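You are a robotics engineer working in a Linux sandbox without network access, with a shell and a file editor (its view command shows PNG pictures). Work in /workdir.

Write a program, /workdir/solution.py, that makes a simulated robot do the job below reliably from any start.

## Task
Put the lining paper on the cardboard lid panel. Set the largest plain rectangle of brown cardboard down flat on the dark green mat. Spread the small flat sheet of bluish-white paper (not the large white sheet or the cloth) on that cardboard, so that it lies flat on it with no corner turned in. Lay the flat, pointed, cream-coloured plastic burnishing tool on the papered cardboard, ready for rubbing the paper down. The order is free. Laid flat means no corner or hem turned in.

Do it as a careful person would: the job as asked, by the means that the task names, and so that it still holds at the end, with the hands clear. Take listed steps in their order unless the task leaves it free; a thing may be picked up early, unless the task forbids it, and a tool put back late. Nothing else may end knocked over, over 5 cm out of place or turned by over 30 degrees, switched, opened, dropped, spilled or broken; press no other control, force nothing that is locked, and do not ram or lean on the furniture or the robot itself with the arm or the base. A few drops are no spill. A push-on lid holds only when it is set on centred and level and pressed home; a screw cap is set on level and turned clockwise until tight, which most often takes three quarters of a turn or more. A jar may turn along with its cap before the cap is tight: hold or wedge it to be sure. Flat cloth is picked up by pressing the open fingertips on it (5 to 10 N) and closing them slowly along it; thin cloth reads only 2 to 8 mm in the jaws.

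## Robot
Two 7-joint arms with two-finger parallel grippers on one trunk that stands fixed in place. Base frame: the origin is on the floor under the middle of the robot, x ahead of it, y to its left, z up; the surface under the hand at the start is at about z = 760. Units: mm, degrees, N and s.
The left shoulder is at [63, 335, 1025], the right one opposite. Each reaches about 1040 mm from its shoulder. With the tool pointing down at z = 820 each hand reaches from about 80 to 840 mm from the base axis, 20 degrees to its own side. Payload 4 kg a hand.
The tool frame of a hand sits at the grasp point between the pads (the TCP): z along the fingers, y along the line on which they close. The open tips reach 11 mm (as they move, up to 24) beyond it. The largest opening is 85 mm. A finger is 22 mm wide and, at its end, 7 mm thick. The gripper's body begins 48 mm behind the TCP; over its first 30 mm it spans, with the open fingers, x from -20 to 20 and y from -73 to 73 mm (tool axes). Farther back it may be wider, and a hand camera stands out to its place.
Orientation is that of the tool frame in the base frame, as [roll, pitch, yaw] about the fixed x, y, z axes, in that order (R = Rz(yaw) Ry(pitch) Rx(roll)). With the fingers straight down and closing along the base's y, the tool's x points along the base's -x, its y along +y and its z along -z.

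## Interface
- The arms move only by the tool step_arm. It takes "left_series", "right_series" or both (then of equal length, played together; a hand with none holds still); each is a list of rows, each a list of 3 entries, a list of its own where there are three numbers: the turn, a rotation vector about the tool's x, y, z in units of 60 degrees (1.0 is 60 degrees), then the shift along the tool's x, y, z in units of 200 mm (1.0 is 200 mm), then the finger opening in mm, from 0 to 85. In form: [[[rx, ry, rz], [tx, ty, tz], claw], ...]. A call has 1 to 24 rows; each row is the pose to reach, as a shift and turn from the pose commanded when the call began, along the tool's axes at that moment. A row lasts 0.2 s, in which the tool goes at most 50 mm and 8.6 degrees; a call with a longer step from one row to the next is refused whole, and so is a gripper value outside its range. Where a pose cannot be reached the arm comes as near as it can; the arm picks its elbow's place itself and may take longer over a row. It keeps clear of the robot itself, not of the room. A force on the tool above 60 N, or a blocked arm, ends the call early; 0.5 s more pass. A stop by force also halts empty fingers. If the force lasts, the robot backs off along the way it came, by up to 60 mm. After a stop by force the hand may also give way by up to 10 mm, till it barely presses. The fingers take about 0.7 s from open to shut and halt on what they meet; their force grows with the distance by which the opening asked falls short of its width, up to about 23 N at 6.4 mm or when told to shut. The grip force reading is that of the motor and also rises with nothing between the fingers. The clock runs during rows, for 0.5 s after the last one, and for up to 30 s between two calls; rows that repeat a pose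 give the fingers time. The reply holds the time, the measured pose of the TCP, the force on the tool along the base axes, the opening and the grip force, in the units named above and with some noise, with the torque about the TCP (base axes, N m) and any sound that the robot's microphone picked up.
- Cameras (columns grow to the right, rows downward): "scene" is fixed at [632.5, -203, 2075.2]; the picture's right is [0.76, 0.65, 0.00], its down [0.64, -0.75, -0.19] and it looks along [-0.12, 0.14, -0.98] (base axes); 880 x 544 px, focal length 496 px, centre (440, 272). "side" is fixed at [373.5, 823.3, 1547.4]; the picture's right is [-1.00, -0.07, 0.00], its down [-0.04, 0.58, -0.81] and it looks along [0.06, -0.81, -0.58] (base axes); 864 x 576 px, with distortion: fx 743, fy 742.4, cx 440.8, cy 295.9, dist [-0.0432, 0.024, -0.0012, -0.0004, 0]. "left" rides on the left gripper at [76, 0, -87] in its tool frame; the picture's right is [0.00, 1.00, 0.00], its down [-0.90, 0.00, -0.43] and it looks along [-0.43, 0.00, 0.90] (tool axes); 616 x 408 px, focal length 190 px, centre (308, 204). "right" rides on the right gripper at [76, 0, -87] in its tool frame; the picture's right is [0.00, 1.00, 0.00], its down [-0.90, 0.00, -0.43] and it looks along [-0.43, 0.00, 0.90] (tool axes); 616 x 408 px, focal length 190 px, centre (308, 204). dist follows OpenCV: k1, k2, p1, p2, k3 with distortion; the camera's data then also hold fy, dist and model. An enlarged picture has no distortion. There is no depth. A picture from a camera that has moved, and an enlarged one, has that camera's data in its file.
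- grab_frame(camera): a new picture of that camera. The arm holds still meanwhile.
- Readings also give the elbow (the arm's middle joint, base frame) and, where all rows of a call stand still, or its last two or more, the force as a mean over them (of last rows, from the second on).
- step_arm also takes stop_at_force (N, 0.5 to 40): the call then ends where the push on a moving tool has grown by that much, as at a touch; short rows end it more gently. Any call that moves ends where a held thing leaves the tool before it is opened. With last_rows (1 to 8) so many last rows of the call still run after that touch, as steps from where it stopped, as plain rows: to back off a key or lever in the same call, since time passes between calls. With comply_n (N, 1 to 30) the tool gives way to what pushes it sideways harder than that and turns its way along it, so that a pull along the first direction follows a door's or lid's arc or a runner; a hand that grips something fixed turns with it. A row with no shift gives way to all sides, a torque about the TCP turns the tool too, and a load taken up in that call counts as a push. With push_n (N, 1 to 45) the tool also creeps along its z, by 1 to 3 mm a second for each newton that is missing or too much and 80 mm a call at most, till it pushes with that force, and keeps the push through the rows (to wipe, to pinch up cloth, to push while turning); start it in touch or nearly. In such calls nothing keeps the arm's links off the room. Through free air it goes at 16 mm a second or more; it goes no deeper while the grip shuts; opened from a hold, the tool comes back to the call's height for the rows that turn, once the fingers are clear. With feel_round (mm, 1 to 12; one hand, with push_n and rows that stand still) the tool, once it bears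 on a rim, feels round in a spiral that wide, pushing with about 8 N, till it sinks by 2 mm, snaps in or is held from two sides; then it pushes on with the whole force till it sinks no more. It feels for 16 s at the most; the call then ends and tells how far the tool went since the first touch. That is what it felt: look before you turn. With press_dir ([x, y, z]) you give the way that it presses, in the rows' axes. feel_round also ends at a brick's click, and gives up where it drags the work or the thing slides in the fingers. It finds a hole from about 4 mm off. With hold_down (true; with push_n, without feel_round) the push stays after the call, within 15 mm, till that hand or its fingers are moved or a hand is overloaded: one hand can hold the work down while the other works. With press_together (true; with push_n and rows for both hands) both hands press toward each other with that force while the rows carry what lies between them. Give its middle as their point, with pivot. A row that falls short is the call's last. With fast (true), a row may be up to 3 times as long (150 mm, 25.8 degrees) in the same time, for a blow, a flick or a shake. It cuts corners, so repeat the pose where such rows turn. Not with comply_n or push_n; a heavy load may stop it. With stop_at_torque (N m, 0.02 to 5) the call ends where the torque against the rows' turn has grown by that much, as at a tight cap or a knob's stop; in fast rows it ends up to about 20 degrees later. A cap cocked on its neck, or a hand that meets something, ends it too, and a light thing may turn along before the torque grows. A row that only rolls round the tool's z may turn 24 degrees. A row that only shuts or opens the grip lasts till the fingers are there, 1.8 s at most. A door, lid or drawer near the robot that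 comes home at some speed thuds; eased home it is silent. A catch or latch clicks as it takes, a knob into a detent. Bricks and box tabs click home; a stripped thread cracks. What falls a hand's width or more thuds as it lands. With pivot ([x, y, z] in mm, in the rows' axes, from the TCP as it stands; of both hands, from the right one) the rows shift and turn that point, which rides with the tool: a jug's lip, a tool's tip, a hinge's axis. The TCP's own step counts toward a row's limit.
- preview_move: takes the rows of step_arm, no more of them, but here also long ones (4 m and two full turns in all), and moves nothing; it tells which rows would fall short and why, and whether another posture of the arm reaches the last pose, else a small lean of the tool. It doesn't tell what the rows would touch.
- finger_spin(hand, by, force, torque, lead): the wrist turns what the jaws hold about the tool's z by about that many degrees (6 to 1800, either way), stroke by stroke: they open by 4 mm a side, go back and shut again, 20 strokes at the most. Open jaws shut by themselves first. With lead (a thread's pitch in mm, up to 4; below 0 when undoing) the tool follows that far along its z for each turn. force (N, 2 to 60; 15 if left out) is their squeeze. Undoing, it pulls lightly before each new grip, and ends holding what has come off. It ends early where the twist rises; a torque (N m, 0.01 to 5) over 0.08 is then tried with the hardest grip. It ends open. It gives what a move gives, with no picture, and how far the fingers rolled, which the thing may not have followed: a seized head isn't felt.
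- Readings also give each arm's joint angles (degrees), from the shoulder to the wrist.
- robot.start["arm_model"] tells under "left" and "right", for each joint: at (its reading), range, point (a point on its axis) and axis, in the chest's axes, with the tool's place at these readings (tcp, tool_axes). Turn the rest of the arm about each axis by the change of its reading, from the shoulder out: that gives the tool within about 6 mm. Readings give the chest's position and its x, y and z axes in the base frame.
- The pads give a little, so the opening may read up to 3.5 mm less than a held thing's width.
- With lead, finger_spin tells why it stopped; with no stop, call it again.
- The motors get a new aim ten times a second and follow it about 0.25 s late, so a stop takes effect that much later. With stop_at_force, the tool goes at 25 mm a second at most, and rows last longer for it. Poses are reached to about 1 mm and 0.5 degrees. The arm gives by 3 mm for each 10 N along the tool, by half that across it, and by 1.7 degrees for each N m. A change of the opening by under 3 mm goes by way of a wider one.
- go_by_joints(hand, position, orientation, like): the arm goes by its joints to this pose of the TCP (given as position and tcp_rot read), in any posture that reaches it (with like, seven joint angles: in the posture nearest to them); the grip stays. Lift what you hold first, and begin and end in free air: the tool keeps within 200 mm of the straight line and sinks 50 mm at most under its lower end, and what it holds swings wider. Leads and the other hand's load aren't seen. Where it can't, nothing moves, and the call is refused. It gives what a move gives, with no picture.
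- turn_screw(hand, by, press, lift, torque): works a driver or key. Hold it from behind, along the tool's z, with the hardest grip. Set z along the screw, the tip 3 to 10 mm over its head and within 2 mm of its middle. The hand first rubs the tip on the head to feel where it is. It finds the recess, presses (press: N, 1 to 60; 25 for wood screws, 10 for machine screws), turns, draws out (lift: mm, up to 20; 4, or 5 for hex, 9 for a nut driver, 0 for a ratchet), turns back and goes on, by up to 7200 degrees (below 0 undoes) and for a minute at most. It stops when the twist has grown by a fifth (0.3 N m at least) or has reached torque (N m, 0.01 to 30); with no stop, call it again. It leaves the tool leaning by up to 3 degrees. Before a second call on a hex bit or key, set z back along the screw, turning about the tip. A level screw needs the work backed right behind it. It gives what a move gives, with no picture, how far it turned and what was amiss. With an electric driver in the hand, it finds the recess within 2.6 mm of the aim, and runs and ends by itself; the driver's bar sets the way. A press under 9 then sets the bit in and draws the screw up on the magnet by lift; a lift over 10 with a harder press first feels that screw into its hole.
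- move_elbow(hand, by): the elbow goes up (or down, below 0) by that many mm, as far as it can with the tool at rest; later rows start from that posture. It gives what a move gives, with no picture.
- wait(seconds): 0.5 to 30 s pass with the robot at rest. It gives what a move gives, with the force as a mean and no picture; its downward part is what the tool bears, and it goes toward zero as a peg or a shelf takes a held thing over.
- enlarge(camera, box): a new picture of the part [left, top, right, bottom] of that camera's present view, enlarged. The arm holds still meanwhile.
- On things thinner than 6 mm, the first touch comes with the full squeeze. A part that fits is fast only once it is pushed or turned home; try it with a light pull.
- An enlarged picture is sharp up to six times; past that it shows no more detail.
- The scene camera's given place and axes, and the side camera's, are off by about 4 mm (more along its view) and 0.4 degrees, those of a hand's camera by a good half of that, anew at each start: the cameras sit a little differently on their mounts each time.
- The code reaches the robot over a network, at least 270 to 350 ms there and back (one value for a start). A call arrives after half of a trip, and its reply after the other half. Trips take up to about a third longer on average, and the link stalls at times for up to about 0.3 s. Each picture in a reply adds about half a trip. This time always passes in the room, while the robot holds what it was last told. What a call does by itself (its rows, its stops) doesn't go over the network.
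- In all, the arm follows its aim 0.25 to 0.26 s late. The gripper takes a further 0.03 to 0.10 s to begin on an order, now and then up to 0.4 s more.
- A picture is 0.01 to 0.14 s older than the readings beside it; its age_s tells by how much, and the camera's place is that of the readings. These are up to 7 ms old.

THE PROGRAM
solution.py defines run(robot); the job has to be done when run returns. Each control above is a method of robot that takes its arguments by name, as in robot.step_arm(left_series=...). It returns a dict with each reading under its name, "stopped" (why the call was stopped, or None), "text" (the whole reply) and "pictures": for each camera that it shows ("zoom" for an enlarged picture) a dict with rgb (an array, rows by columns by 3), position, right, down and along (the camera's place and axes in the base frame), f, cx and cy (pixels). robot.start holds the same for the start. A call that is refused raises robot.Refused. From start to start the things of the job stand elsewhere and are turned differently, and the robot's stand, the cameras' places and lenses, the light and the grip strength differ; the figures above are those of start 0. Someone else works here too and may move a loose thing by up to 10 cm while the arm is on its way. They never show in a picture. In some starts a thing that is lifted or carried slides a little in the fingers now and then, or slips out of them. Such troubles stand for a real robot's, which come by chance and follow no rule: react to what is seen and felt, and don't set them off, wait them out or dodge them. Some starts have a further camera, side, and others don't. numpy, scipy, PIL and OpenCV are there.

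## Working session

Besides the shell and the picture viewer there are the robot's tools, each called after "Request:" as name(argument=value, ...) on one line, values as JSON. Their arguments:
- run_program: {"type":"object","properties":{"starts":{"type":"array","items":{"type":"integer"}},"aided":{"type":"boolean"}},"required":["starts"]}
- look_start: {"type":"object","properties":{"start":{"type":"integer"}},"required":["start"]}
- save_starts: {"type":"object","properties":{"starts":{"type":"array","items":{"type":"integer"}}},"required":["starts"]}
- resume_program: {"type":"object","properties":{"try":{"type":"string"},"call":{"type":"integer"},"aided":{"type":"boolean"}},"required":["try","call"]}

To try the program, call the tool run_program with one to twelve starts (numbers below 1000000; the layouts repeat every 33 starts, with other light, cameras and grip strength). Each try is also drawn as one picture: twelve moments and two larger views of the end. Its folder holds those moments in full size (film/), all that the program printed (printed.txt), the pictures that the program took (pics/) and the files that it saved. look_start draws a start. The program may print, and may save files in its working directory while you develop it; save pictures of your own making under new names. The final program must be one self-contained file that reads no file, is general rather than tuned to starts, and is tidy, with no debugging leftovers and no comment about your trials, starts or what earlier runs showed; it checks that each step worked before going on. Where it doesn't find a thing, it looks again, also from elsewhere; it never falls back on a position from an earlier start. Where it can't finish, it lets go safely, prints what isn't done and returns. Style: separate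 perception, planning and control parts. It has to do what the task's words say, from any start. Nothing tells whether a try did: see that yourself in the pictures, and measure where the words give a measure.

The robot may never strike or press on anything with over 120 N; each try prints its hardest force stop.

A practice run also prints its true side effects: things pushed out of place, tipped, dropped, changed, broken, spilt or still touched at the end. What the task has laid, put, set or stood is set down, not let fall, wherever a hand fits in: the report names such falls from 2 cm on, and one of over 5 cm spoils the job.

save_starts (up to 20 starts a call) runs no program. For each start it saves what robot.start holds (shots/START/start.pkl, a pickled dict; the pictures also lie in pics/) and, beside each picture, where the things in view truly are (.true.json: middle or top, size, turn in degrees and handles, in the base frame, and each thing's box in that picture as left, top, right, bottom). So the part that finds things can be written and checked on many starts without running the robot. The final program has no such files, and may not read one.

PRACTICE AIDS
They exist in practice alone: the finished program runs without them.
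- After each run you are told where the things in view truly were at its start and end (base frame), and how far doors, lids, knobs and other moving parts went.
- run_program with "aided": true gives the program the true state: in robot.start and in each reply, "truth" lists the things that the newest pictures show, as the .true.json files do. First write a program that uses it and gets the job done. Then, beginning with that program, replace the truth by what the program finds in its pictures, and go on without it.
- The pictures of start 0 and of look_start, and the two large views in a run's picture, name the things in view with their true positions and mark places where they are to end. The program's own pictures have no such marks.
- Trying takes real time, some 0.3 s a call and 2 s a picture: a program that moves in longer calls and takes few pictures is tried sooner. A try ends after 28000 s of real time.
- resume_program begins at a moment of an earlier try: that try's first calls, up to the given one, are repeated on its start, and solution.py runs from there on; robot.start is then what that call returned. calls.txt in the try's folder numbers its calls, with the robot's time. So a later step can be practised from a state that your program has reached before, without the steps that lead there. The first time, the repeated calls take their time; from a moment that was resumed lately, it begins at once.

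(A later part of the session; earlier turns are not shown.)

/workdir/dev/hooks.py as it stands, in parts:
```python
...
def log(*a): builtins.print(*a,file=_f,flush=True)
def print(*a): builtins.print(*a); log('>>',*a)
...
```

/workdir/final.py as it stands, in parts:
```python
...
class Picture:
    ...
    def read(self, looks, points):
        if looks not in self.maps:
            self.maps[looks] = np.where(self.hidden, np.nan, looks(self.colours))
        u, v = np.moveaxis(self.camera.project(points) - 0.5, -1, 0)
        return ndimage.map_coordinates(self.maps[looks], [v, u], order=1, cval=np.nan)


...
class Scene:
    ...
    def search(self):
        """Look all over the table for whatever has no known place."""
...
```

Request:
run_program(starts=[45,46,51,52,54,55,56,57,62,63,64,65])

```text
start 45: the program ran to its end; ended at 247 s after 117 calls; force stops 0; side effects: none; picture: runs/015_start45/film.png
truly, at the start (base frame, mm): lid panel middle [519.0, 230.0, 909.0], turned 0.0 degrees; craft mat middle [829.0, -64.0, 764.0], turned -90.0 degrees; lining paper middle [510.0, -100.0, 760.0]; lid panel top [519.0, 230.0, 911.0], turned 0.0 degrees; burnisher middle [284.0, -255.0, 764.0], turned -74.0 degrees; keepsake box lid middle [547.0, 230.0, 888.0], turned to -0.0 degrees (shut 0.0, open 110.0); keepsake box middle [551.0, 230.0, 822.0], turned -90.0 degrees; keepsake box drawer middle [533.0, 230.0, 782.0], slid to -0.0 (shut 0.0, open 95.0)
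truly, at the end (base frame, mm): lid panel middle [811.0, -102.0, 767.0], turned -86.0 degrees; craft mat middle [829.0, -64.0, 764.0], turned -90.0 degrees; lining paper middle [811.0, -105.0, 769.0]; lid panel top [811.0, -102.0, 768.0], turned -86.0 degrees; burnisher middle [816.0, -101.0, 773.0], turned 52.0 degrees; foam strip middle [664.0, -13.0, 761.0], turned 84.0 degrees; straightedge middle [746.0, -289.0, 761.0], turned 174.0 degrees; desk pad middle [857.0, -63.0, 768.0], turned -90.0 degrees; cardboard offcut middle [699.0, -359.0, 761.0], turned -90.0 degrees; glitter lid middle [921.0, -330.0, 829.0], turned -90.0 degrees; white paint cap middle [682.0, -429.0, 824.0], turned 130.0 degrees; trinket box middle [921.0, -325.0, 797.0], turned -90.0 degrees; lime paint cap middle [654.0, -427.0, 806.0], turned 140.0 degrees; paint bottle middle [682.0, -429.0, 793.0], turned 130.0 degrees; red lid middle [787.0, -444.0, 826.0], turned -90.0 degrees; paint bottle middle [654.0, -427.0, 784.0], turned 140.0 degrees
truly, parts that move: keepsake box lid turns from 0 (shut) to 110 (open) degrees: -0 at the start, -0 to -0 on the way, -0 at the end; keepsake box drawer slides from 0 (shut) to 95 (open) mm: -0 at the start, -0 to -0 on the way, 0 at the end; punch lever turns from 0 (shut) to 26 (open) degrees: -0 at the start, -0 to -0 on the way, -0 at the end
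Done: the panel is on the mat, the paper on the panel and the burnisher on the paper.

start 46: the program ran to its end; ended at 227 s after 115 calls; force stops 0; side effects: none; picture: runs/015_start46/film.png
truly, at the start (base frame, mm): lid panel middle [519.0, 280.0, 909.0], turned 0.0 degrees; craft mat middle [829.0, -14.0, 764.0], turned -90.0 degrees; lining paper middle [510.0, -50.0, 760.0]; lid panel top [519.0, 280.0, 911.0], turned 0.0 degrees; burnisher middle [444.0, -508.0, 764.0], turned 98.0 degrees; keepsake box lid middle [547.0, 280.0, 888.0], turned to -0.0 degrees (shut 0.0, open 110.0); bow middle [539.0, -312.0, 765.0], turned -95.0 degrees; glue bottle cap middle [350.0, -500.0, 915.0], turned -90.0 degrees; alcohol bottle cap middle [560.0, -490.0, 863.0], turned -100.0 degrees; lime paint cap middle [654.0, -377.0, 806.0], turned 140.0 degrees
truly, at the end (base frame, mm): lid panel middle [814.0, -56.0, 767.0], turned -90.0 degrees; craft mat middle [829.0, -14.0, 764.0], turned -90.0 degrees; lining paper middle [817.0, -56.0, 769.0]; lid panel top [814.0, -56.0, 768.0], turned -90.0 degrees; burnisher middle [814.0, -59.0, 773.0], turned -132.0 degrees; foam strip middle [664.0, 37.0, 761.0], turned 84.0 degrees; straightedge middle [746.0, -239.0, 761.0], turned 174.0 degrees; desk pad middle [857.0, -13.0, 768.0], turned -90.0 degrees; glitter lid middle [921.0, -280.0, 829.0], turned -90.0 degrees; cardboard offcut middle [699.0, -309.0, 761.0], turned -90.0 degrees; white paint cap middle [682.0, -379.0, 824.0], turned 130.0 degrees; trinket box middle [921.0, -275.0, 797.0], turned -90.0 degrees; lime paint cap middle [654.0, -377.0, 806.0], turned 140.0 degrees; red lid middle [787.0, -394.0, 826.0], turned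 -90.0 degrees; paint bottle middle [682.0, -379.0, 793.0], turned 130.0 degrees; keepsake box lid middle [547.0, 280.0, 888.0], turned to -0.0 degrees (shut 0.0, open 110.0)
truly, parts that move: keepsake box lid turns from 0 (shut) to 110 (open) degrees: -0 at the start, -0 to -0 on the way, -0 at the end; keepsake box drawer slides from 0 (shut) to 95 (open) mm: -0 at the start, -0 to -0 on the way, 0 at the end
Done: the panel is on the mat, the paper on the panel and the burnisher on the paper.

start 51: the program ran to its end; ended at 250 s after 115 calls; force stops 0; side effects: none; picture: runs/015_start51/film.png
truly, at the start (base frame, mm): lid panel middle [469.0, 230.0, 909.0], turned 0.0 degrees; craft mat middle [779.0, -64.0, 764.0], turned -90.0 degrees; lining paper middle [460.0, -100.0, 760.0]; lid panel top [469.0, 230.0, 911.0], turned 0.0 degrees; burnisher middle [315.0, -225.0, 764.0], turned -124.0 degrees; keepsake box lid middle [497.0, 230.0, 888.0], turned to -0.0 degrees (shut 0.0, open 110.0)
truly, at the end (base frame, mm): lid panel middle [756.0, -104.0, 767.0], turned -90.0 degrees; craft mat middle [779.0, -64.0, 764.0], turned -90.0 degrees; lining paper middle [755.0, -105.0, 769.0]; lid panel top [756.0, -104.0, 768.0], turned -90.0 degrees; burnisher middle [758.0, -98.0, 773.0], turned 48.0 degrees; foam strip middle [614.0, -13.0, 761.0], turned 84.0 degrees; straightedge middle [696.0, -289.0, 761.0], turned 174.0 degrees; desk pad middle [807.0, -63.0, 768.0], turned -90.0 degrees; cardboard offcut middle [649.0, -359.0, 761.0], turned -90.0 degrees; glitter lid middle [871.0, -330.0, 829.0], turned -90.0 degrees; white paint cap middle [632.0, -429.0, 824.0], turned 130.0 degrees; lime paint cap middle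 [604.0, -427.0, 806.0], turned 140.0 degrees; trinket box middle [871.0, -325.0, 797.0], turned -90.0 degrees; paint bottle middle [632.0, -429.0, 793.0], turned 130.0 degrees; red lid middle [737.0, -444.0, 826.0], turned -90.0 degrees; bow middle [489.0, -362.0, 765.0], turned -95.0 degrees
truly, parts that move: keepsake box lid turns from 0 (shut) to 110 (open) degrees: -0 at the start, -0 to -0 on the way, -0 at the end; punch lever turns from 0 (shut) to 26 (open) degrees: -0 at the start, -0 to -0 on the way, -0 at the end; keepsake box drawer slides from 0 (shut) to 95 (open) mm: -0 at the start, -0 to -0 on the way, 0 at the end
Done: the panel is on the mat, the paper on the panel and the burnisher on the paper.

start 52: the program ran to its end; ended at 253 s after 118 calls; force stops 0; side effects: none; picture: runs/015_start52/film.png
truly, at the start (base frame, mm): lid panel middle [519.0, 280.0, 909.0], turned 0.0 degrees; craft mat middle [829.0, -14.0, 764.0], turned -90.0 degrees; lining paper middle [510.0, -50.0, 760.0]; lid panel top [519.0, 280.0, 911.0], turned 0.0 degrees; burnisher middle [303.0, -310.0, 764.0], turned 17.0 degrees; keepsake box lid middle [547.0, 280.0, 888.0], turned to -0.0 degrees (shut 0.0, open 110.0); keepsake box middle [551.0, 280.0, 822.0], turned -90.0 degrees; keepsake box drawer middle [533.0, 280.0, 782.0], slid to -0.0 (shut 0.0, open 95.0)
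truly, at the end (base frame, mm): lid panel middle [801.0, -64.0, 767.0], turned -94.0 degrees; craft mat middle [829.0, -14.0, 764.0], turned -90.0 degrees; lining paper middle [798.0, -69.0, 769.0]; lid panel top [801.0, -64.0, 768.0], turned -94.0 degrees; burnisher middle [791.0, -75.0, 773.0], turned -135.0 degrees; straightedge middle [746.0, -239.0, 761.0], turned 174.0 degrees; foam strip middle [664.0, 37.0, 761.0], turned 84.0 degrees; desk pad middle [857.0, -13.0, 768.0], turned -90.0 degrees; cardboard offcut middle [699.0, -309.0, 761.0], turned -90.0 degrees; white paint cap middle [682.0, -379.0, 824.0], turned 130.0 degrees; glitter lid middle [921.0, -280.0, 829.0], turned -90.0 degrees; lime paint cap middle [654.0, -377.0, 806.0], turned 140.0 degrees; paint bottle middle [682.0, -379.0, 793.0], turned 130.0 degrees; trinket box middle [921.0, -275.0, 797.0], turned -90.0 degrees; red lid middle [787.0, -394.0, 826.0], turned -90.0 degrees; paint bottle middle [654.0, -377.0, 784.0], turned 140.0 degrees
truly, parts that move: keepsake box lid turns from 0 (shut) to 110 (open) degrees: -0 at the start, -0 to -0 on the way, -0 at the end; keepsake box drawer slides from 0 (shut) to 95 (open) mm: -0 at the start, -0 to -0 on the way, 0 at the end
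Done: the panel is on the mat, the paper on the panel and the burnisher on the paper.

start 54: the program ran to its end; ended at 243 s after 118 calls; force stops 0; side effects: none; picture: runs/015_start54/film.png
truly, at the start (base frame, mm): lid panel middle [519.0, 180.0, 909.0], turned 0.0 degrees; craft mat middle [829.0, -114.0, 764.0], turned -90.0 degrees; lining paper middle [510.0, -150.0, 760.0]; lid panel top [519.0, 180.0, 911.0], turned 0.0 degrees; burnisher middle [312.0, -268.0, 764.0], turned -112.0 degrees; keepsake box lid middle [547.0, 180.0, 888.0], turned to -0.0 degrees (shut 0.0, open 110.0); keepsake box middle [551.0, 180.0, 822.0], turned -90.0 degrees; keepsake box drawer middle [533.0, 180.0, 782.0], slid to -0.0 (shut 0.0, open 95.0); foam strip middle [664.0, -63.0, 761.0], turned 84.0 degrees
truly, at the end (base frame, mm): lid panel middle [802.0, -155.0, 767.0], turned -90.0 degrees; craft mat middle [829.0, -114.0, 764.0], turned -90.0 degrees; lining paper middle [802.0, -159.0, 769.0]; lid panel top [802.0, -155.0, 768.0], turned -90.0 degrees; burnisher middle [803.0, -156.0, 773.0], turned 47.0 degrees; foam strip middle [664.0, -63.0, 761.0], turned 84.0 degrees; straightedge middle [746.0, -339.0, 761.0], turned 174.0 degrees; desk pad middle [857.0, -113.0, 768.0], turned -90.0 degrees; cardboard offcut middle [699.0, -409.0, 761.0], turned -90.0 degrees; glitter lid middle [921.0, -380.0, 829.0], turned -90.0 degrees; white paint cap middle [682.0, -479.0, 824.0], turned 130.0 degrees; lime paint cap middle [654.0, -477.0, 806.0], turned 140.0 degrees; trinket box middle [921.0, -375.0, 797.0], turned -90.0 degrees; paint bottle middle [682.0, -479.0, 793.0], turned 130.0 degrees; bow middle [539.0, -412.0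, 765.0], turned -95.0 degrees; paint bottle middle [654.0, -477.0, 784.0], turned 140.0 degrees
truly, parts that move: keepsake box lid turns from 0 (shut) to 110 (open) degrees: -0 at the start, -0 to -0 on the way, -0 at the end; keepsake box drawer slides from 0 (shut) to 95 (open) mm: -0 at the start, -0 to -0 on the way, 0 at the end; punch lever turns from 0 (shut) to 26 (open) degrees: -0 at the start, -0 to -0 on the way, -0 at the end
Done: the panel is on the mat, the paper on the panel and the burnisher on the paper.

start 55: the program ran to its end; ended at 252 s after 129 calls; force stops 0; side effects: none; picture: runs/015_start55/film.png
truly, at the start (base frame, mm): lid panel middle [469.0, 230.0, 909.0], turned 0.0 degrees; craft mat middle [779.0, -64.0, 764.0], turned -90.0 degrees; lining paper middle [460.0, -100.0, 760.0]; lid panel top [469.0, 230.0, 911.0], turned 0.0 degrees; burnisher middle [396.0, -558.0, 764.0], turned 72.0 degrees; keepsake box lid middle [497.0, 230.0, 888.0], turned to -0.0 degrees (shut 0.0, open 110.0); keepsake box middle [501.0, 230.0, 822.0], turned -90.0 degrees; keepsake box drawer middle [483.0, 230.0, 782.0], slid to -0.0 (shut 0.0, open 95.0)
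truly, at the end (base frame, mm): lid panel middle [755.0, -110.0, 767.0], turned -90.0 degrees; craft mat middle [779.0, -64.0, 764.0], turned -90.0 degrees; lining paper middle [756.0, -113.0, 769.0]; lid panel top [755.0, -110.0, 768.0], turned -90.0 degrees; burnisher middle [751.0, -118.0, 773.0], turned -129.0 degrees; foam strip middle [614.0, -13.0, 761.0], turned 84.0 degrees; straightedge middle [696.0, -289.0, 761.0], turned 174.0 degrees; desk pad middle [807.0, -63.0, 768.0], turned -90.0 degrees; cardboard offcut middle [649.0, -359.0, 761.0], turned -90.0 degrees; glitter lid middle [871.0, -330.0, 829.0], turned -90.0 degrees; white paint cap middle [632.0, -429.0, 824.0], turned 130.0 degrees; lime paint cap middle [604.0, -427.0, 806.0], turned 140.0 degrees; trinket box middle [871.0, -325.0, 797.0], turned -90.0 degrees; paint bottle middle [632.0, -429.0, 793.0], turned 130.0 degrees; red lid middle [737.0, -444.0, 826.0], turned -90.0 degrees; paint bottle middle [604.0, -427.0, 784.0], turned 140.0 degrees
truly, parts that move: keepsake box lid turns from 0 (shut) to 110 (open) degrees: -0 at the start, -0 to -0 on the way, -0 at the end; keepsake box drawer slides from 0 (shut) to 95 (open) mm: -0 at the start, -0 to -0 on the way, 0 at the end; punch lever turns from 0 (shut) to 26 (open) degrees: -0 at the start, -0 to -0 on the way, -0 at the end
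Done: the panel is on the mat, the paper on the panel and the burnisher on the paper.

start 56: the program ran to its end; ended at 244 s after 116 calls; force stops 0; side effects: none; picture: runs/015_start56/film.png
truly, at the start (base frame, mm): lid panel middle [519.0, 230.0, 909.0], turned 0.0 degrees; craft mat middle [829.0, -63.0, 764.0], turned -90.0 degrees; lining paper middle [510.0, -100.0, 760.0]; lid panel top [519.0, 230.0, 911.0], turned 0.0 degrees; burnisher middle [437.0, -252.0, 764.0], turned 39.0 degrees; keepsake box lid middle [547.0, 230.0, 888.0], turned to -0.0 degrees (shut 0.0, open 110.0)
truly, at the end (base frame, mm): lid panel middle [807.0, -109.0, 767.0], turned -91.0 degrees; craft mat middle [829.0, -63.0, 764.0], turned -90.0 degrees; lining paper middle [806.0, -116.0, 769.0]; lid panel top [807.0, -109.0, 768.0], turned -91.0 degrees; burnisher middle [800.0, -122.0, 773.0], turned -133.0 degrees; foam strip middle [664.0, -13.0, 761.0], turned 84.0 degrees; straightedge middle [746.0, -289.0, 761.0], turned 174.0 degrees; desk pad middle [857.0, -62.0, 768.0], turned -90.0 degrees; cardboard offcut middle [699.0, -359.0, 761.0], turned -90.0 degrees; glitter lid middle [921.0, -330.0, 829.0], turned -90.0 degrees; white paint cap middle [682.0, -429.0, 824.0], turned 130.0 degrees; lime paint cap middle [654.0, -427.0, 806.0], turned 140.0 degrees; trinket box middle [921.0, -324.0, 797.0], turned -90.0 degrees; paint bottle middle [682.0, -429.0, 793.0], turned 130.0 degrees; red lid middle [787.0, -444.0, 826.0], turned -90.0 degrees; paint bottle middle [654.0, -427.0, 784.0], turned 140.0 degrees
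truly, parts that move: keepsake box lid turns from 0 (shut) to 110 (open) degrees: -0 at the start, -0 to -0 on the way, -0 at the end; punch lever turns from 0 (shut) to 26 (open) degrees: -0 at the start, -0 to -0 on the way, -0 at the end; keepsake box drawer slides from 0 (shut) to 95 (open) mm: -0 at the start, -0 to -0 on the way, 0 at the end
Done: the panel is on the mat, the paper on the panel and the burnisher on the paper.

start 57: the program ran to its end; ended at 596 s after 379 calls; force stops 0; side effects: none; picture: runs/015_start57/film.png
truly, at the start (base frame, mm): lid panel middle [469.0, 230.0, 909.0], turned 0.0 degrees; craft mat middle [779.0, -64.0, 764.0], turned -90.0 degrees; lining paper middle [460.0, -100.0, 760.0]; lid panel top [469.0, 230.0, 911.0], turned 0.0 degrees; burnisher middle [260.0, -231.0, 764.0], turned 174.0 degrees; keepsake box lid middle [497.0, 230.0, 888.0], turned to -0.0 degrees (shut 0.0, open 110.0); foam strip middle [614.0, -13.0, 761.0], turned 84.0 degrees; keepsake box middle [501.0, 230.0, 822.0], turned -90.0 degrees; keepsake box drawer middle [483.0, 230.0, 782.0], slid to -0.0 (shut 0.0, open 95.0)
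truly, at the end (base frame, mm): lid panel middle [763.0, -104.0, 767.0], turned -90.0 degrees; craft mat middle [779.0, -64.0, 764.0], turned -90.0 degrees; lining paper middle [764.0, -107.0, 769.0]; lid panel top [763.0, -104.0, 768.0], turned -90.0 degrees; burnisher middle [774.0, -97.0, 773.0], turned 50.0 degrees; foam strip middle [614.0, -13.0, 761.0], turned 84.0 degrees; desk pad middle [807.0, -63.0, 768.0], turned -90.0 degrees; straightedge middle [696.0, -289.0, 761.0], turned 174.0 degrees; glitter lid middle [871.0, -330.0, 829.0], turned -90.0 degrees; cardboard offcut middle [649.0, -359.0, 761.0], turned -90.0 degrees; white paint cap middle [632.0, -429.0, 824.0], turned 130.0 degrees; trinket box middle [871.0, -325.0, 797.0], turned -90.0 degrees; lime paint cap middle [604.0, -427.0, 806.0], turned 140.0 degrees; paint bottle middle [632.0, -429.0, 793.0], turned 130.0 degrees; red lid middle [737.0, -444.0, 826.0], turned -90.0 degrees; paint bottle middle [604.0, -427.0, 784.0], turned 140.0 degrees
truly, parts that move: keepsake box lid turns from 0 (shut) to 110 (open) degrees: -0 at the start, -0 to -0 on the way, -0 at the end; keepsake box drawer slides from 0 (shut) to 95 (open) mm: -0 at the start, -0 to -0 on the way, 0 at the end; punch lever turns from 0 (shut) to 26 (open) degrees: -0 at the start, -0 to -0 on the way, -0 at the end
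Trouble: the burnisher has moved.
Trouble: the burnisher has moved.
Trouble: the burnisher has moved.
Trouble: the burnisher has moved.
Trouble: the burnisher has moved.
Trouble: the burnisher has moved.
Trouble: the burnisher has moved.
Trouble: the burnisher has moved.
Trouble: the burnisher has moved.
Trouble: the burnisher has moved.
Trouble: the burnisher has moved.
Trouble: the burnisher has moved.
Trouble: the burnisher has moved.
Not done: the burnisher does not lie on the paper

start 62: the program ran to its end; ended at 297 s after 148 calls; force stops 0; side effects: none; picture: runs/015_start62/film.png
truly, at the start (base frame, mm): lid panel middle [469.0, 230.0, 909.0], turned 0.0 degrees; craft mat middle [779.0, -64.0, 764.0], turned -90.0 degrees; lining paper middle [460.0, -100.0, 760.0]; lid panel top [469.0, 230.0, 911.0], turned 0.0 degrees; burnisher middle [306.0, -157.0, 764.0], turned 51.0 degrees; keepsake box lid middle [497.0, 230.0, 888.0], turned to -0.0 degrees (shut 0.0, open 110.0); keepsake box middle [501.0, 230.0, 822.0], turned -90.0 degrees
truly, at the end (base frame, mm): lid panel middle [760.0, -103.0, 767.0], turned -90.0 degrees; craft mat middle [779.0, -64.0, 764.0], turned -90.0 degrees; lining paper middle [761.0, -105.0, 769.0]; lid panel top [760.0, -103.0, 768.0], turned -90.0 degrees; burnisher middle [758.0, -108.0, 773.0], turned -131.0 degrees; foam strip middle [614.0, -13.0, 761.0], turned 84.0 degrees; straightedge middle [696.0, -289.0, 761.0], turned 174.0 degrees; desk pad middle [807.0, -63.0, 768.0], turned -90.0 degrees; cardboard offcut middle [649.0, -359.0, 761.0], turned -90.0 degrees; glitter lid middle [871.0, -330.0, 829.0], turned -90.0 degrees; white paint cap middle [632.0, -429.0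, 824.0], turned 130.0 degrees; trinket box middle [871.0, -325.0, 797.0], turned -90.0 degrees; lime paint cap middle [604.0, -427.0, 806.0], turned 140.0 degrees; paint bottle middle [632.0, -429.0, 793.0], turned 130.0 degrees; red lid middle [737.0, -444.0, 826.0], turned -90.0 degrees; paint bottle middle [604.0, -427.0, 784.0], turned 140.0 degrees
truly, parts that move: keepsake box lid turns from 0 (shut) to 110 (open) degrees: -0 at the start, -0 to -0 on the way, -0 at the end; punch lever turns from 0 (shut) to 26 (open) degrees: -0 at the start, -0 to -0 on the way, -0 at the end; keepsake box drawer slides from 0 (shut) to 95 (open) mm: -0 at the start, -0 to -0 on the way, 0 at the end
Done: the panel is on the mat, the paper on the panel and the burnisher on the paper.

start 63: the program ran to its end; ended at 233 s after 118 calls; force stops 0; side effects: none; picture: runs/015_start63/film.png
truly, at the start (base frame, mm): lid panel middle [469.0, 230.0, 909.0], turned 0.0 degrees; craft mat middle [779.0, -64.0, 764.0], turned -90.0 degrees; lining paper middle [460.0, -100.0, 760.0]; lid panel top [469.0, 230.0, 911.0], turned 0.0 degrees; burnisher middle [382.0, -409.0, 764.0], turned 167.0 degrees; keepsake box lid middle [497.0, 230.0, 888.0], turned to -0.0 degrees (shut 0.0, open 110.0); keepsake box middle [501.0, 230.0, 822.0], turned -90.0 degrees; keepsake box drawer middle [483.0, 230.0, 782.0], slid to -0.0 (shut 0.0, open 95.0)
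truly, at the end (base frame, mm): lid panel middle [761.0, -105.0, 767.0], turned -90.0 degrees; craft mat middle [779.0, -64.0, 764.0], turned -90.0 degrees; lining paper middle [761.0, -107.0, 769.0]; lid panel top [761.0, -105.0, 768.0], turned -90.0 degrees; burnisher middle [768.0, -100.0, 773.0], turned 48.0 degrees; foam strip middle [614.0, -13.0, 761.0], turned 84.0 degrees; straightedge middle [696.0, -289.0, 761.0], turned 174.0 degrees; desk pad middle [807.0, -63.0, 768.0], turned -90.0 degrees; cardboard offcut middle [649.0, -359.0, 761.0], turned -90.0 degrees; glitter lid middle [871.0, -330.0, 829.0], turned -90.0 degrees; white paint cap middle [632.0, -429.0, 824.0], turned 130.0 degrees; trinket box middle [871.0, -325.0, 797.0], turned -90.0 degrees; lime paint cap middle [604.0, -427.0, 806.0], turned 140.0 degrees; paint bottle middle [632.0, -429.0, 793.0], turned 130.0 degrees; red lid middle [737.0, -444.0, 826.0], turned -90.0 degrees; paint bottle middle [604.0, -427.0, 784.0], turned 140.0 degrees
truly, parts that move: keepsake box lid turns from 0 (shut) to 110 (open) degrees: -0 at the start, -0 to -0 on the way, -0 at the end; keepsake box drawer slides from 0 (shut) to 95 (open) mm: -0 at the start, -0 to -0 on the way, 0 at the end; punch lever turns from 0 (shut) to 26 (open) degrees: -0 at the start, -0 to -0 on the way, -0 at the end
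Done: the panel is on the mat, the paper on the panel and the burnisher on the paper.

start 64: the program ran to its end; ended at 255 s after 120 calls; force stops 0; side effects: none; picture: runs/015_start64/film.png
truly, at the start (base frame, mm): lid panel middle [469.0, 230.0, 909.0], turned 0.0 degrees; craft mat middle [779.0, -64.0, 764.0], turned -90.0 degrees; lining paper middle [460.0, -100.0, 760.0]; lid panel top [469.0, 230.0, 911.0], turned 0.0 degrees; burnisher middle [299.0, -296.0, 764.0], turned 29.0 degrees; keepsake box lid middle [497.0, 230.0, 888.0], turned to -0.0 degrees (shut 0.0, open 110.0); keepsake box middle [501.0, 230.0, 822.0], turned -90.0 degrees; keepsake box drawer middle [483.0, 230.0, 782.0], slid to -0.0 (shut 0.0, open 95.0)
truly, at the end (base frame, mm): lid panel middle [760.0, -106.0, 767.0], turned -91.0 degrees; craft mat middle [779.0, -64.0, 764.0], turned -90.0 degrees; lining paper middle [761.0, -106.0, 769.0]; lid panel top [760.0, -106.0, 768.0], turned -91.0 degrees; burnisher middle [757.0, -111.0, 773.0], turned -132.0 degrees; foam strip middle [614.0, -13.0, 761.0], turned 84.0 degrees; straightedge middle [696.0, -289.0, 761.0], turned 174.0 degrees; desk pad middle [807.0, -63.0, 768.0], turned -90.0 degrees; cardboard offcut middle [649.0, -359.0, 761.0], turned -90.0 degrees; glitter lid middle [871.0, -330.0, 829.0], turned -90.0 degrees; white paint cap middle [632.0, -429.0, 824.0], turned 130.0 degrees; trinket box middle [871.0, -325.0, 797.0], turned -90.0 degrees; lime paint cap middle [604.0, -427.0, 806.0], turned 140.0 degrees; paint bottle middle [632.0, -429.0, 793.0], turned 130.0 degrees; red lid middle [737.0, -444.0, 826.0], turned -90.0 degrees; paint bottle middle [604.0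, -427.0, 784.0], turned 140.0 degrees
truly, parts that move: keepsake box lid turns from 0 (shut) to 110 (open) degrees: -0 at the start, -0 to -0 on the way, -0 at the end; keepsake box drawer slides from 0 (shut) to 95 (open) mm: -0 at the start, -0 to -0 on the way, 0 at the end; punch lever turns from 0 (shut) to 26 (open) degrees: -0 at the start, -0 to -0 on the way, -0 at the end
Done: the panel is on the mat, the paper on the panel and the burnisher on the paper.

start 65: the program ran to its end; ended at 243 s after 121 calls; force stops 0; side effects: none; picture: runs/015_start65/film.png
truly, at the start (base frame, mm): lid panel middle [519.0, 180.0, 909.0], turned 0.0 degrees; craft mat middle [829.0, -114.0, 764.0], turned -90.0 degrees; lining paper middle [510.0, -150.0, 760.0]; lid panel top [519.0, 180.0, 911.0], turned 0.0 degrees; burnisher middle [383.0, -545.0, 764.0], turned -3.0 degrees; keepsake box lid middle [547.0, 180.0, 888.0], turned to -0.0 degrees (shut 0.0, open 110.0); bow middle [539.0, -412.0, 765.0], turned -95.0 degrees; glue bottle cap middle [350.0, -600.0, 915.0], turned -90.0 degrees
truly, at the end (base frame, mm): lid panel middle [808.0, -154.0, 767.0], turned -90.0 degrees; craft mat middle [829.0, -114.0, 764.0], turned -90.0 degrees; lining paper middle [811.0, -154.0, 769.0]; lid panel top [808.0, -154.0, 768.0], turned -90.0 degrees; burnisher middle [811.0, -156.0, 773.0], turned -131.0 degrees; foam strip middle [664.0, -63.0, 761.0], turned 84.0 degrees; desk pad middle [857.0, -113.0, 768.0], turned -90.0 degrees; straightedge middle [746.0, -339.0, 761.0], turned 174.0 degrees; cardboard offcut middle [699.0, -409.0, 761.0], turned -90.0 degrees; glitter lid middle [921.0, -380.0, 829.0], turned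 -90.0 degrees; white paint cap middle [682.0, -479.0, 824.0], turned 130.0 degrees; trinket box middle [921.0, -375.0, 797.0], turned -90.0 degrees; lime paint cap middle [654.0, -477.0, 806.0], turned 140.0 degrees; paint bottle middle [682.0, -479.0, 793.0], turned 130.0 degrees; red lid middle [787.0, -494.0, 826.0], turned -90.0 degrees; bow middle [539.0, -412.0, 765.0], turned -95.0 degrees
truly, parts that move: keepsake box lid turns from 0 (shut) to 110 (open) degrees: -0 at the start, -0 to -0 on the way, -0 at the end; punch lever turns from 0 (shut) to 26 (open) degrees: -0 at the start, -0 to -0 on the way, -0 at the end; keepsake box drawer slides from 0 (shut) to 95 (open) mm: -0 at the start, -0 to -0 on the way, 0 at the end
Done: the panel is on the mat, the paper on the panel and the burnisher on the paper.
```

```bash
cd /workdir; grep -B4 -m3 ">> Trouble" runs/015_start57/log.txt | sed -E 's/ q=.*el=[^]]*\]//; s/ F=.*//' | tr -s ' ' | cut -c1-150; tail -22 runs/015_start57/log.txt | sed -E 's/ q=.*el=[^]]*\]//; s/ F=.*//' | tr -s ' ' | cut -c1-150; n=$(grep -B1 -m1 ">> Trouble" runs/015_start57/log.txt | head -1 | awk '{print $1}'); python3 dev/show.py 015_57:$n 015_57:$((n-2))
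```

```text
98 r move_burnisher/travel t=205 p=[ 365.7 -245.4 990.3] rot=[-180. -25. 174.] w=50.0 gf=0.0
 99 SEE burnisher ['right'] sup=[1.0, 1.0, 0.47, 0.85, 0.88, 0.47] [ 261.7 -230.5 764.5] yaw=173.8 tilt=0.0 
100 r lay_burnisher_on_paper/move_burnisher t=208 p=[ 265.7 -233.1 839.3] rot=[-180. -25. 174.] w=50.0 gf=0.1
 101 SEE burnisher ['right'] sup=[0.79, 0.85, 0.0, 0.71, 0.86, 0.0] [ 246.9 -228.8 764.5] yaw=-5.8 tilt=0.0 
>> Trouble: the burnisher has moved.
--
118 r move_burnisher/travel t=232 p=[ 363.2 -244.6 993. ] rot=[180. -25. 174.] w=50.1 gf=0.0
 119 SEE burnisher ['right'] sup=[1.0, 1.0, 0.49, 0.85, 0.85, 0.49] [ 261.8 -230.6 764.5] yaw=173.9 tilt=0.0 
120 r lay_burnisher_on_paper/move_burnisher t=235 p=[ 269.9 -233.4 838.6] rot=[180. -25. 174.] w=50.1 gf=0.2
 121 SEE burnisher ['right'] sup=[0.83, 0.9, 0.0, 0.79, 0.9, 0.0] [ 244.3 -228.6 764.5] yaw=173.9 tilt=0.0 
>> Trouble: the burnisher has moved.
--
138 r move_burnisher/travel t=259 p=[ 364. -243.5 991.3] rot=[180. -25. 174.] w=49.9 gf=0.0
 139 SEE burnisher ['right'] sup=[1.0, 1.0, 0.47, 0.85, 0.85, 0.55] [ 261.9 -230.5 764.5] yaw=173.8 tilt=0.0 
140 r lay_burnisher_on_paper/move_burnisher t=262 p=[ 266.8 -233.5 839.6] rot=[180. -25. 174.] w=49.9 gf=0.2
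 141 SEE burnisher ['right'] sup=[0.79, 0.85, 0.0, 0.75, 0.86, 0.0] [ 248.5 -229.1 764.5] yaw=-6.0 tilt=0.0 
>> Trouble: the burnisher has moved.
359 preview every row is in reach
360 r move_burnisher/travel t=562 p=[ 364.8 -244. 993.6] rot=[-180. -25. 174.] w=49.9 gf=0.1
 361 SEE burnisher ['right'] sup=[1.0, 1.0, 0.46, 0.85, 0.85, 0.49] [ 261.9 -230.6 764.5] yaw=173.9 tilt=0.0 
362 r lay_burnisher_on_paper/move_burnisher t=565 p=[ 267.4 -229.9 838.5] rot=[-180. -25. 174.] w=49.9 gf=0.0
 363 SEE burnisher ['right'] sup=[0.8, 0.81, 0.0, 0.75, 0.81, 0.0] [ 260.8 -230.3 764.5] yaw=173.8 tilt=0.0 
364 r lay_burnisher_on_paper/move_burnisher t=568 p=[ 267.5 -234.7 791.2] rot=[-179. -25. 174.] w=49.9 gf=0.1
365 r move_burnisher/touch_down t=570 p=[ 268.1 -234.9 783.8] rot=[-179. -25. 174.] w=49.9 gf=0.5
366 r move_burnisher/shift t=571 p=[ 268.1 -234.9 787.1] rot=[-179. -25. 174.] w=49.9 gf=0.2
367 r move_burnisher/grip t=573 p=[ 268.9 -234.2 787.1] rot=[-179. -25. 174.] w=23.6 gf=38.7
368 r move_burnisher/shift t=576 p=[ 269.3 -234.3 987.6] rot=[-179. -25. 174.] w=23.6 gf=39.1
369 r move_burnisher/travel t=581 p=[ 767.8 -106.1 994.7] rot=[-180. -25. 50.] w=23.6 gf=39.0
370 r lay_burnisher_on_paper/move_burnisher t=583 p=[ 768.8 -105.1 814.8] rot=[180. -25. 49.] w=23.1 gf=38.8
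371 r move_burnisher/touch_down t=587 p=[ 768.7 -103.7 795.9] rot=[180. -25. 49.] w=23.1 gf=39.4
372 r move_burnisher/shift t=588 p=[ 768.5 -103.9 796.4] rot=[180. -25. 49.] w=23.1 gf=38.4
373 r move_burnisher/grip t=589 p=[ 768.7 -103.8 796.9] rot=[180. -25. 49.] w=44.8 gf=0.1
374 r lay_burnisher_on_paper/move_burnisher t=591 p=[ 768. -104.4 995.5] rot=[180. -25. 49.] w=44.8 gf=0.1
375 r inspect/travel t=594 p=[ 672.2 -134.9 992.5] rot=[-180. -25. 18.] w=85.1 gf=0.0
 376 SEE panel ['right'] sup=[1.0, 1.0] [ 766.9 -105.8 767. ] yaw=90.7 tilt=0.0 
 377 SEE paper ['right'] sup=[1.0, 1.0] [ 767.6 -108. 769.2] yaw=89.3 tilt=0.0 
 378 SEE burnisher ['right'] sup=[1.0, 1.0, 0.54, 0.82, 0.76, 0.6] [ 775.4 -101.4 774. ] yaw=49.8 tilt=0.0 
379 l get_clear/travel t=596 p=[ 479.3 479.7 1180. ] rot=[-180. -45. -55.] w=85.1 gf=0.0
>> Not done: the burnisher does not lie on the paper
015_57:101 right [ 246.9 -228.8  764.5] [ 249.5 -229.   764.5] 0.82
015_57:99 right [ 261.7 -230.5  764.5] [ 261.7 -230.5  764.5] 1.0
```

View /tmp/m.png

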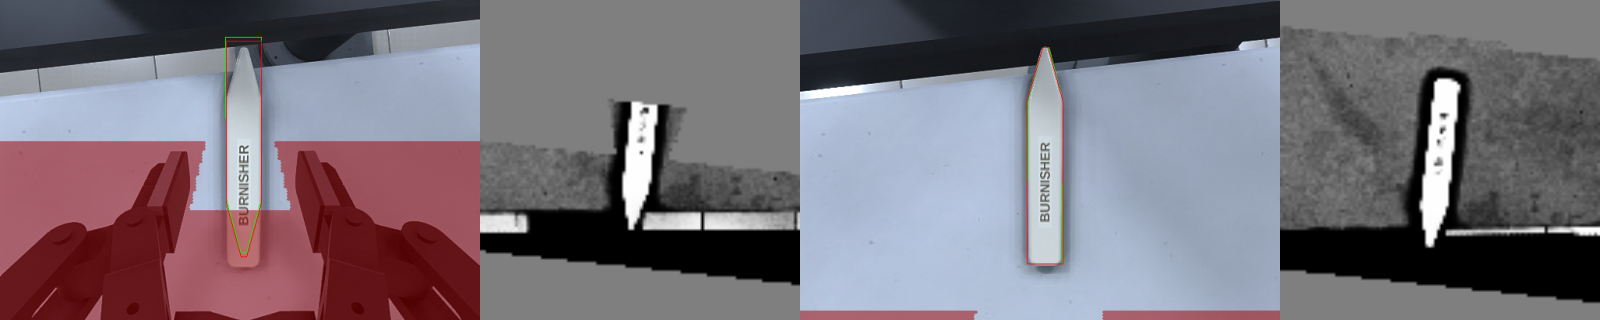

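```bash
cd /workdir && cat > dev/moved.py <<'E'
import sys,re,glob,numpy as np
for run in sys.argv[1:]:
    L=open(run+'/log.txt').read().splitlines(); o=[]
    for th in('mat','panel','paper','burnisher'):
        P=[np.array([float(x) for x in m[1].split()]) for l in L for m in [re.search(rf'SEE {th} .*\] \[(.*?)\] yaw',l)] if m]
        j=[int(np.linalg.norm(b-a)) for a,b in zip(P,P[1:]) if np.linalg.norm(b-a)>16]; o.append(f'{th[:3]}{j}')
    W=[float(m[1]) for l in L for m in [re.search(r' r .* w=(\S+) gf=(\S+)',l)] if m and float(m[2])>15]
    st={re.sub(r'row \d+','row',l.split('STOP ')[1])[:90] for l in L if 'STOP' in l and 'as much as was asked' not in l}
    print(run[-11:],*o,'w',W if len(W)<22 else len(W),st or '')
E
python3 dev/moved.py runs/014_* runs/015_* | sed 's/, / /g' | cut -c1-220
```

```text
014_start33 mat[] pan[460] pap[432 649] bur[506] w [3.8 3.8 3.8 3.8 3.8 3.8 1.6 1.6 1.6 1.6 1.6 1.6 1.6 1.6 23.5 23.5 23.2 23.2 23.2 23.2] 
014_start34 mat[] pan[462] pap[389 621] bur[521] w [3.4 3.4 3.4 3.4 3.4 3.4 1.3 1.3 1.3 1.3 1.3 1.3 1.3 1.3 23.1 23.1 23.1 23.1 23.1 23.1] 
014_start35 mat[] pan[460] pap[430 644] bur[412] w [3.7 3.7 3.7 3.7 3.7 3.7 1.5 1.5 1.5 1.5 1.5 1.5 1.5 1.5 23.3 22.9 22.9 22.9 22.9 22.9 22.9] 
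014_start36 mat[] pan[467] pap[388 625] bur[490] w [3.4 3.4 3.4 3.4 3.4 3.4 1.1 1.1 1.1 1.1 1.1 1.1 1.1 1.1 22.9 22.9 22.9 22.9 22.9 22.9] 
014_start37 mat[] pan[460] pap[432 653] bur[480] w [3.7 3.7 3.7 3.7 3.7 3.7 1.8 1.8 1.8 1.8 1.8 1.8 1.8 1.8 23.4 23.4 23.4 23.4 23.4 23.4 23.4] 
014_start38 mat[] pan[457] pap[430 643] bur[493] w [4.2 3.5 3.5 3.5 3.5 3.5 1.2 1.2 1.2 1.2 1.2 1.2 1.2 1.2 23.4 23.4 23.4 23.4 23.2 23.2 23.2] 
014_start39 mat[] pan[462] pap[391 626] bur[427] w [3.6 3.6 3.6 3.6 3.6 3.6 1.6 1.6 1.6 1.6 1.6 1.6 1.6 1.6 23.2 23.2 23.2 23.2 23.2 23.2] 
014_start40 mat[] pan[31 474] pap[394 632] bur[19 136 483] w 26 
014_start41 mat[] pan[467] pap[470 679] bur[463] w [3.6 3.6 3.6 3.6 3.6 3.6 1.9 1.9 1.9 1.9 1.9 1.9 1.9 1.9 23.4 23.4 23.4 23.4 23.4 23.4] 
014_start42 mat[] pan[460] pap[471 668] bur[426] w [3.7 3.7 3.7 3.7 3.7 3.7 1.7 1.7 1.7 1.7 1.7 1.7 1.7 1.7 23.4 23.4 23.4 23.4 23.4 23.4 23.4] 
014_start43 mat[] pan[463] pap[516 706] bur[447] w [3.5 3.5 3.5 3.5 3.5 3.5 1.0 1.0 1.0 1.0 1.0 1.0 1.0 1.0 23.2 23.2 23.2 23.2 23.2 23.2] 
014_start44 mat[] pan[457] pap[391 621] bur[401] w [3.5 3.5 3.5 3.5 3.5 3.5 1.2 1.2 1.2 1.2 1.2 1.2 1.2 1.2 23.3 23.3 23.3 23.3 23.3 23.3] 
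015_start45 mat[] pan[467] pap[430 651] bur[552] w [3.5 3.5 3.5 3.5 3.5 3.5 1.5 1.5 1.5 1.5 1.5 1.5 1.5 1.5 23.5 23.5 23.5 23.5 23.5 23.5] 
015_start46 mat[] pan[466] pap[390 631] bur[590] w [3.5 3.5 3.5 3.5 3.5 3.5 1.6 1.6 1.6 1.6 1.6 1.6 1.6 1.6 23.1 23.1 23.1 23.1 23.1 23.1] 
015_start51 mat[17] pan[460] pap[431 646] bur[451] w [3.5 3.5 3.5 3.5 3.5 3.5 1.4 1.4 1.4 1.4 1.4 1.4 1.4 1.4 23.2 23.2 23.2 23.2 23.2 23.2] 
015_start52 mat[] pan[464] pap[388 618] bur[550] w [3.6 3.6 3.6 3.6 3.6 3.6 1.2 1.2 1.2 1.2 1.2 1.2 1.2 1.2 23.2 23.2 23.2 23.2 23.2 23.2 23.2] 
015_start54 mat[] pan[461] pap[473 674] bur[495] w [3.5 3.5 3.5 3.5 3.5 3.5 1.4 1.4 1.4 1.4 1.4 1.4 1.4 1.4 23.3 23.3 23.3 23.3 23.3 23.3] 
015_start55 mat[] pan[466] pap[430 651] bur[16 573] w [4.4 3.8 3.8 3.8 3.8 3.8 1.6 1.6 1.6 1.6 1.6 1.6 1.6 1.6 22.8 22.8 22.8 22.8 22.8 22.8] 
015_start56 mat[] pan[463] pap[432 653] bur[388] w [3.7 3.7 3.7 3.7 3.7 3.7 1.3 1.3 1.3 1.3 1.3 1.3 1.3 1.3 22.9 22.9 22.9 22.9 22.9 22.9 22.9] 
015_start57 mat[] pan[469] pap[432 657] bur[16 17 18 16 16 16 17 18 17 18 17 18 530] w [3.8 3.8 3.8 3.8 3.8 3.8 1.2 1.2 1.2 1.2 1.2 1.2 1.2 1.2 23.6 23.6 23.6 23.1 23.1 23.1] 
015_start62 mat[] pan[463] pap[429 650] bur[123 464] w 26 
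015_start63 mat[] pan[466] pap[431 652] bur[488] w [3.8 3.8 3.8 3.8 3.8 3.8 1.1 1.1 1.1 1.1 1.1 1.1 1.1 1.1 23.3 23.3 23.3 23.3 23.3 23.3] 
015_start64 mat[17] pan[467] pap[431 651] bur[501] w [3.7 3.7 3.7 3.7 3.7 3.7 1.1 1.1 1.1 1.1 1.1 1.1 1.1 1.1 23.3 23.3 23.3 23.3 23.3 23.3 23.3] 
015_start65 mat[] pan[462] pap[475 682] bur[588] w [3.6 3.6 3.6 3.6 3.6 3.6 1.0 1.0 1.0 1.0 1.0 1.0 1.0 1.0 23.0 23.0 23.0 23.0 23.0 23.0 23.0] 
```

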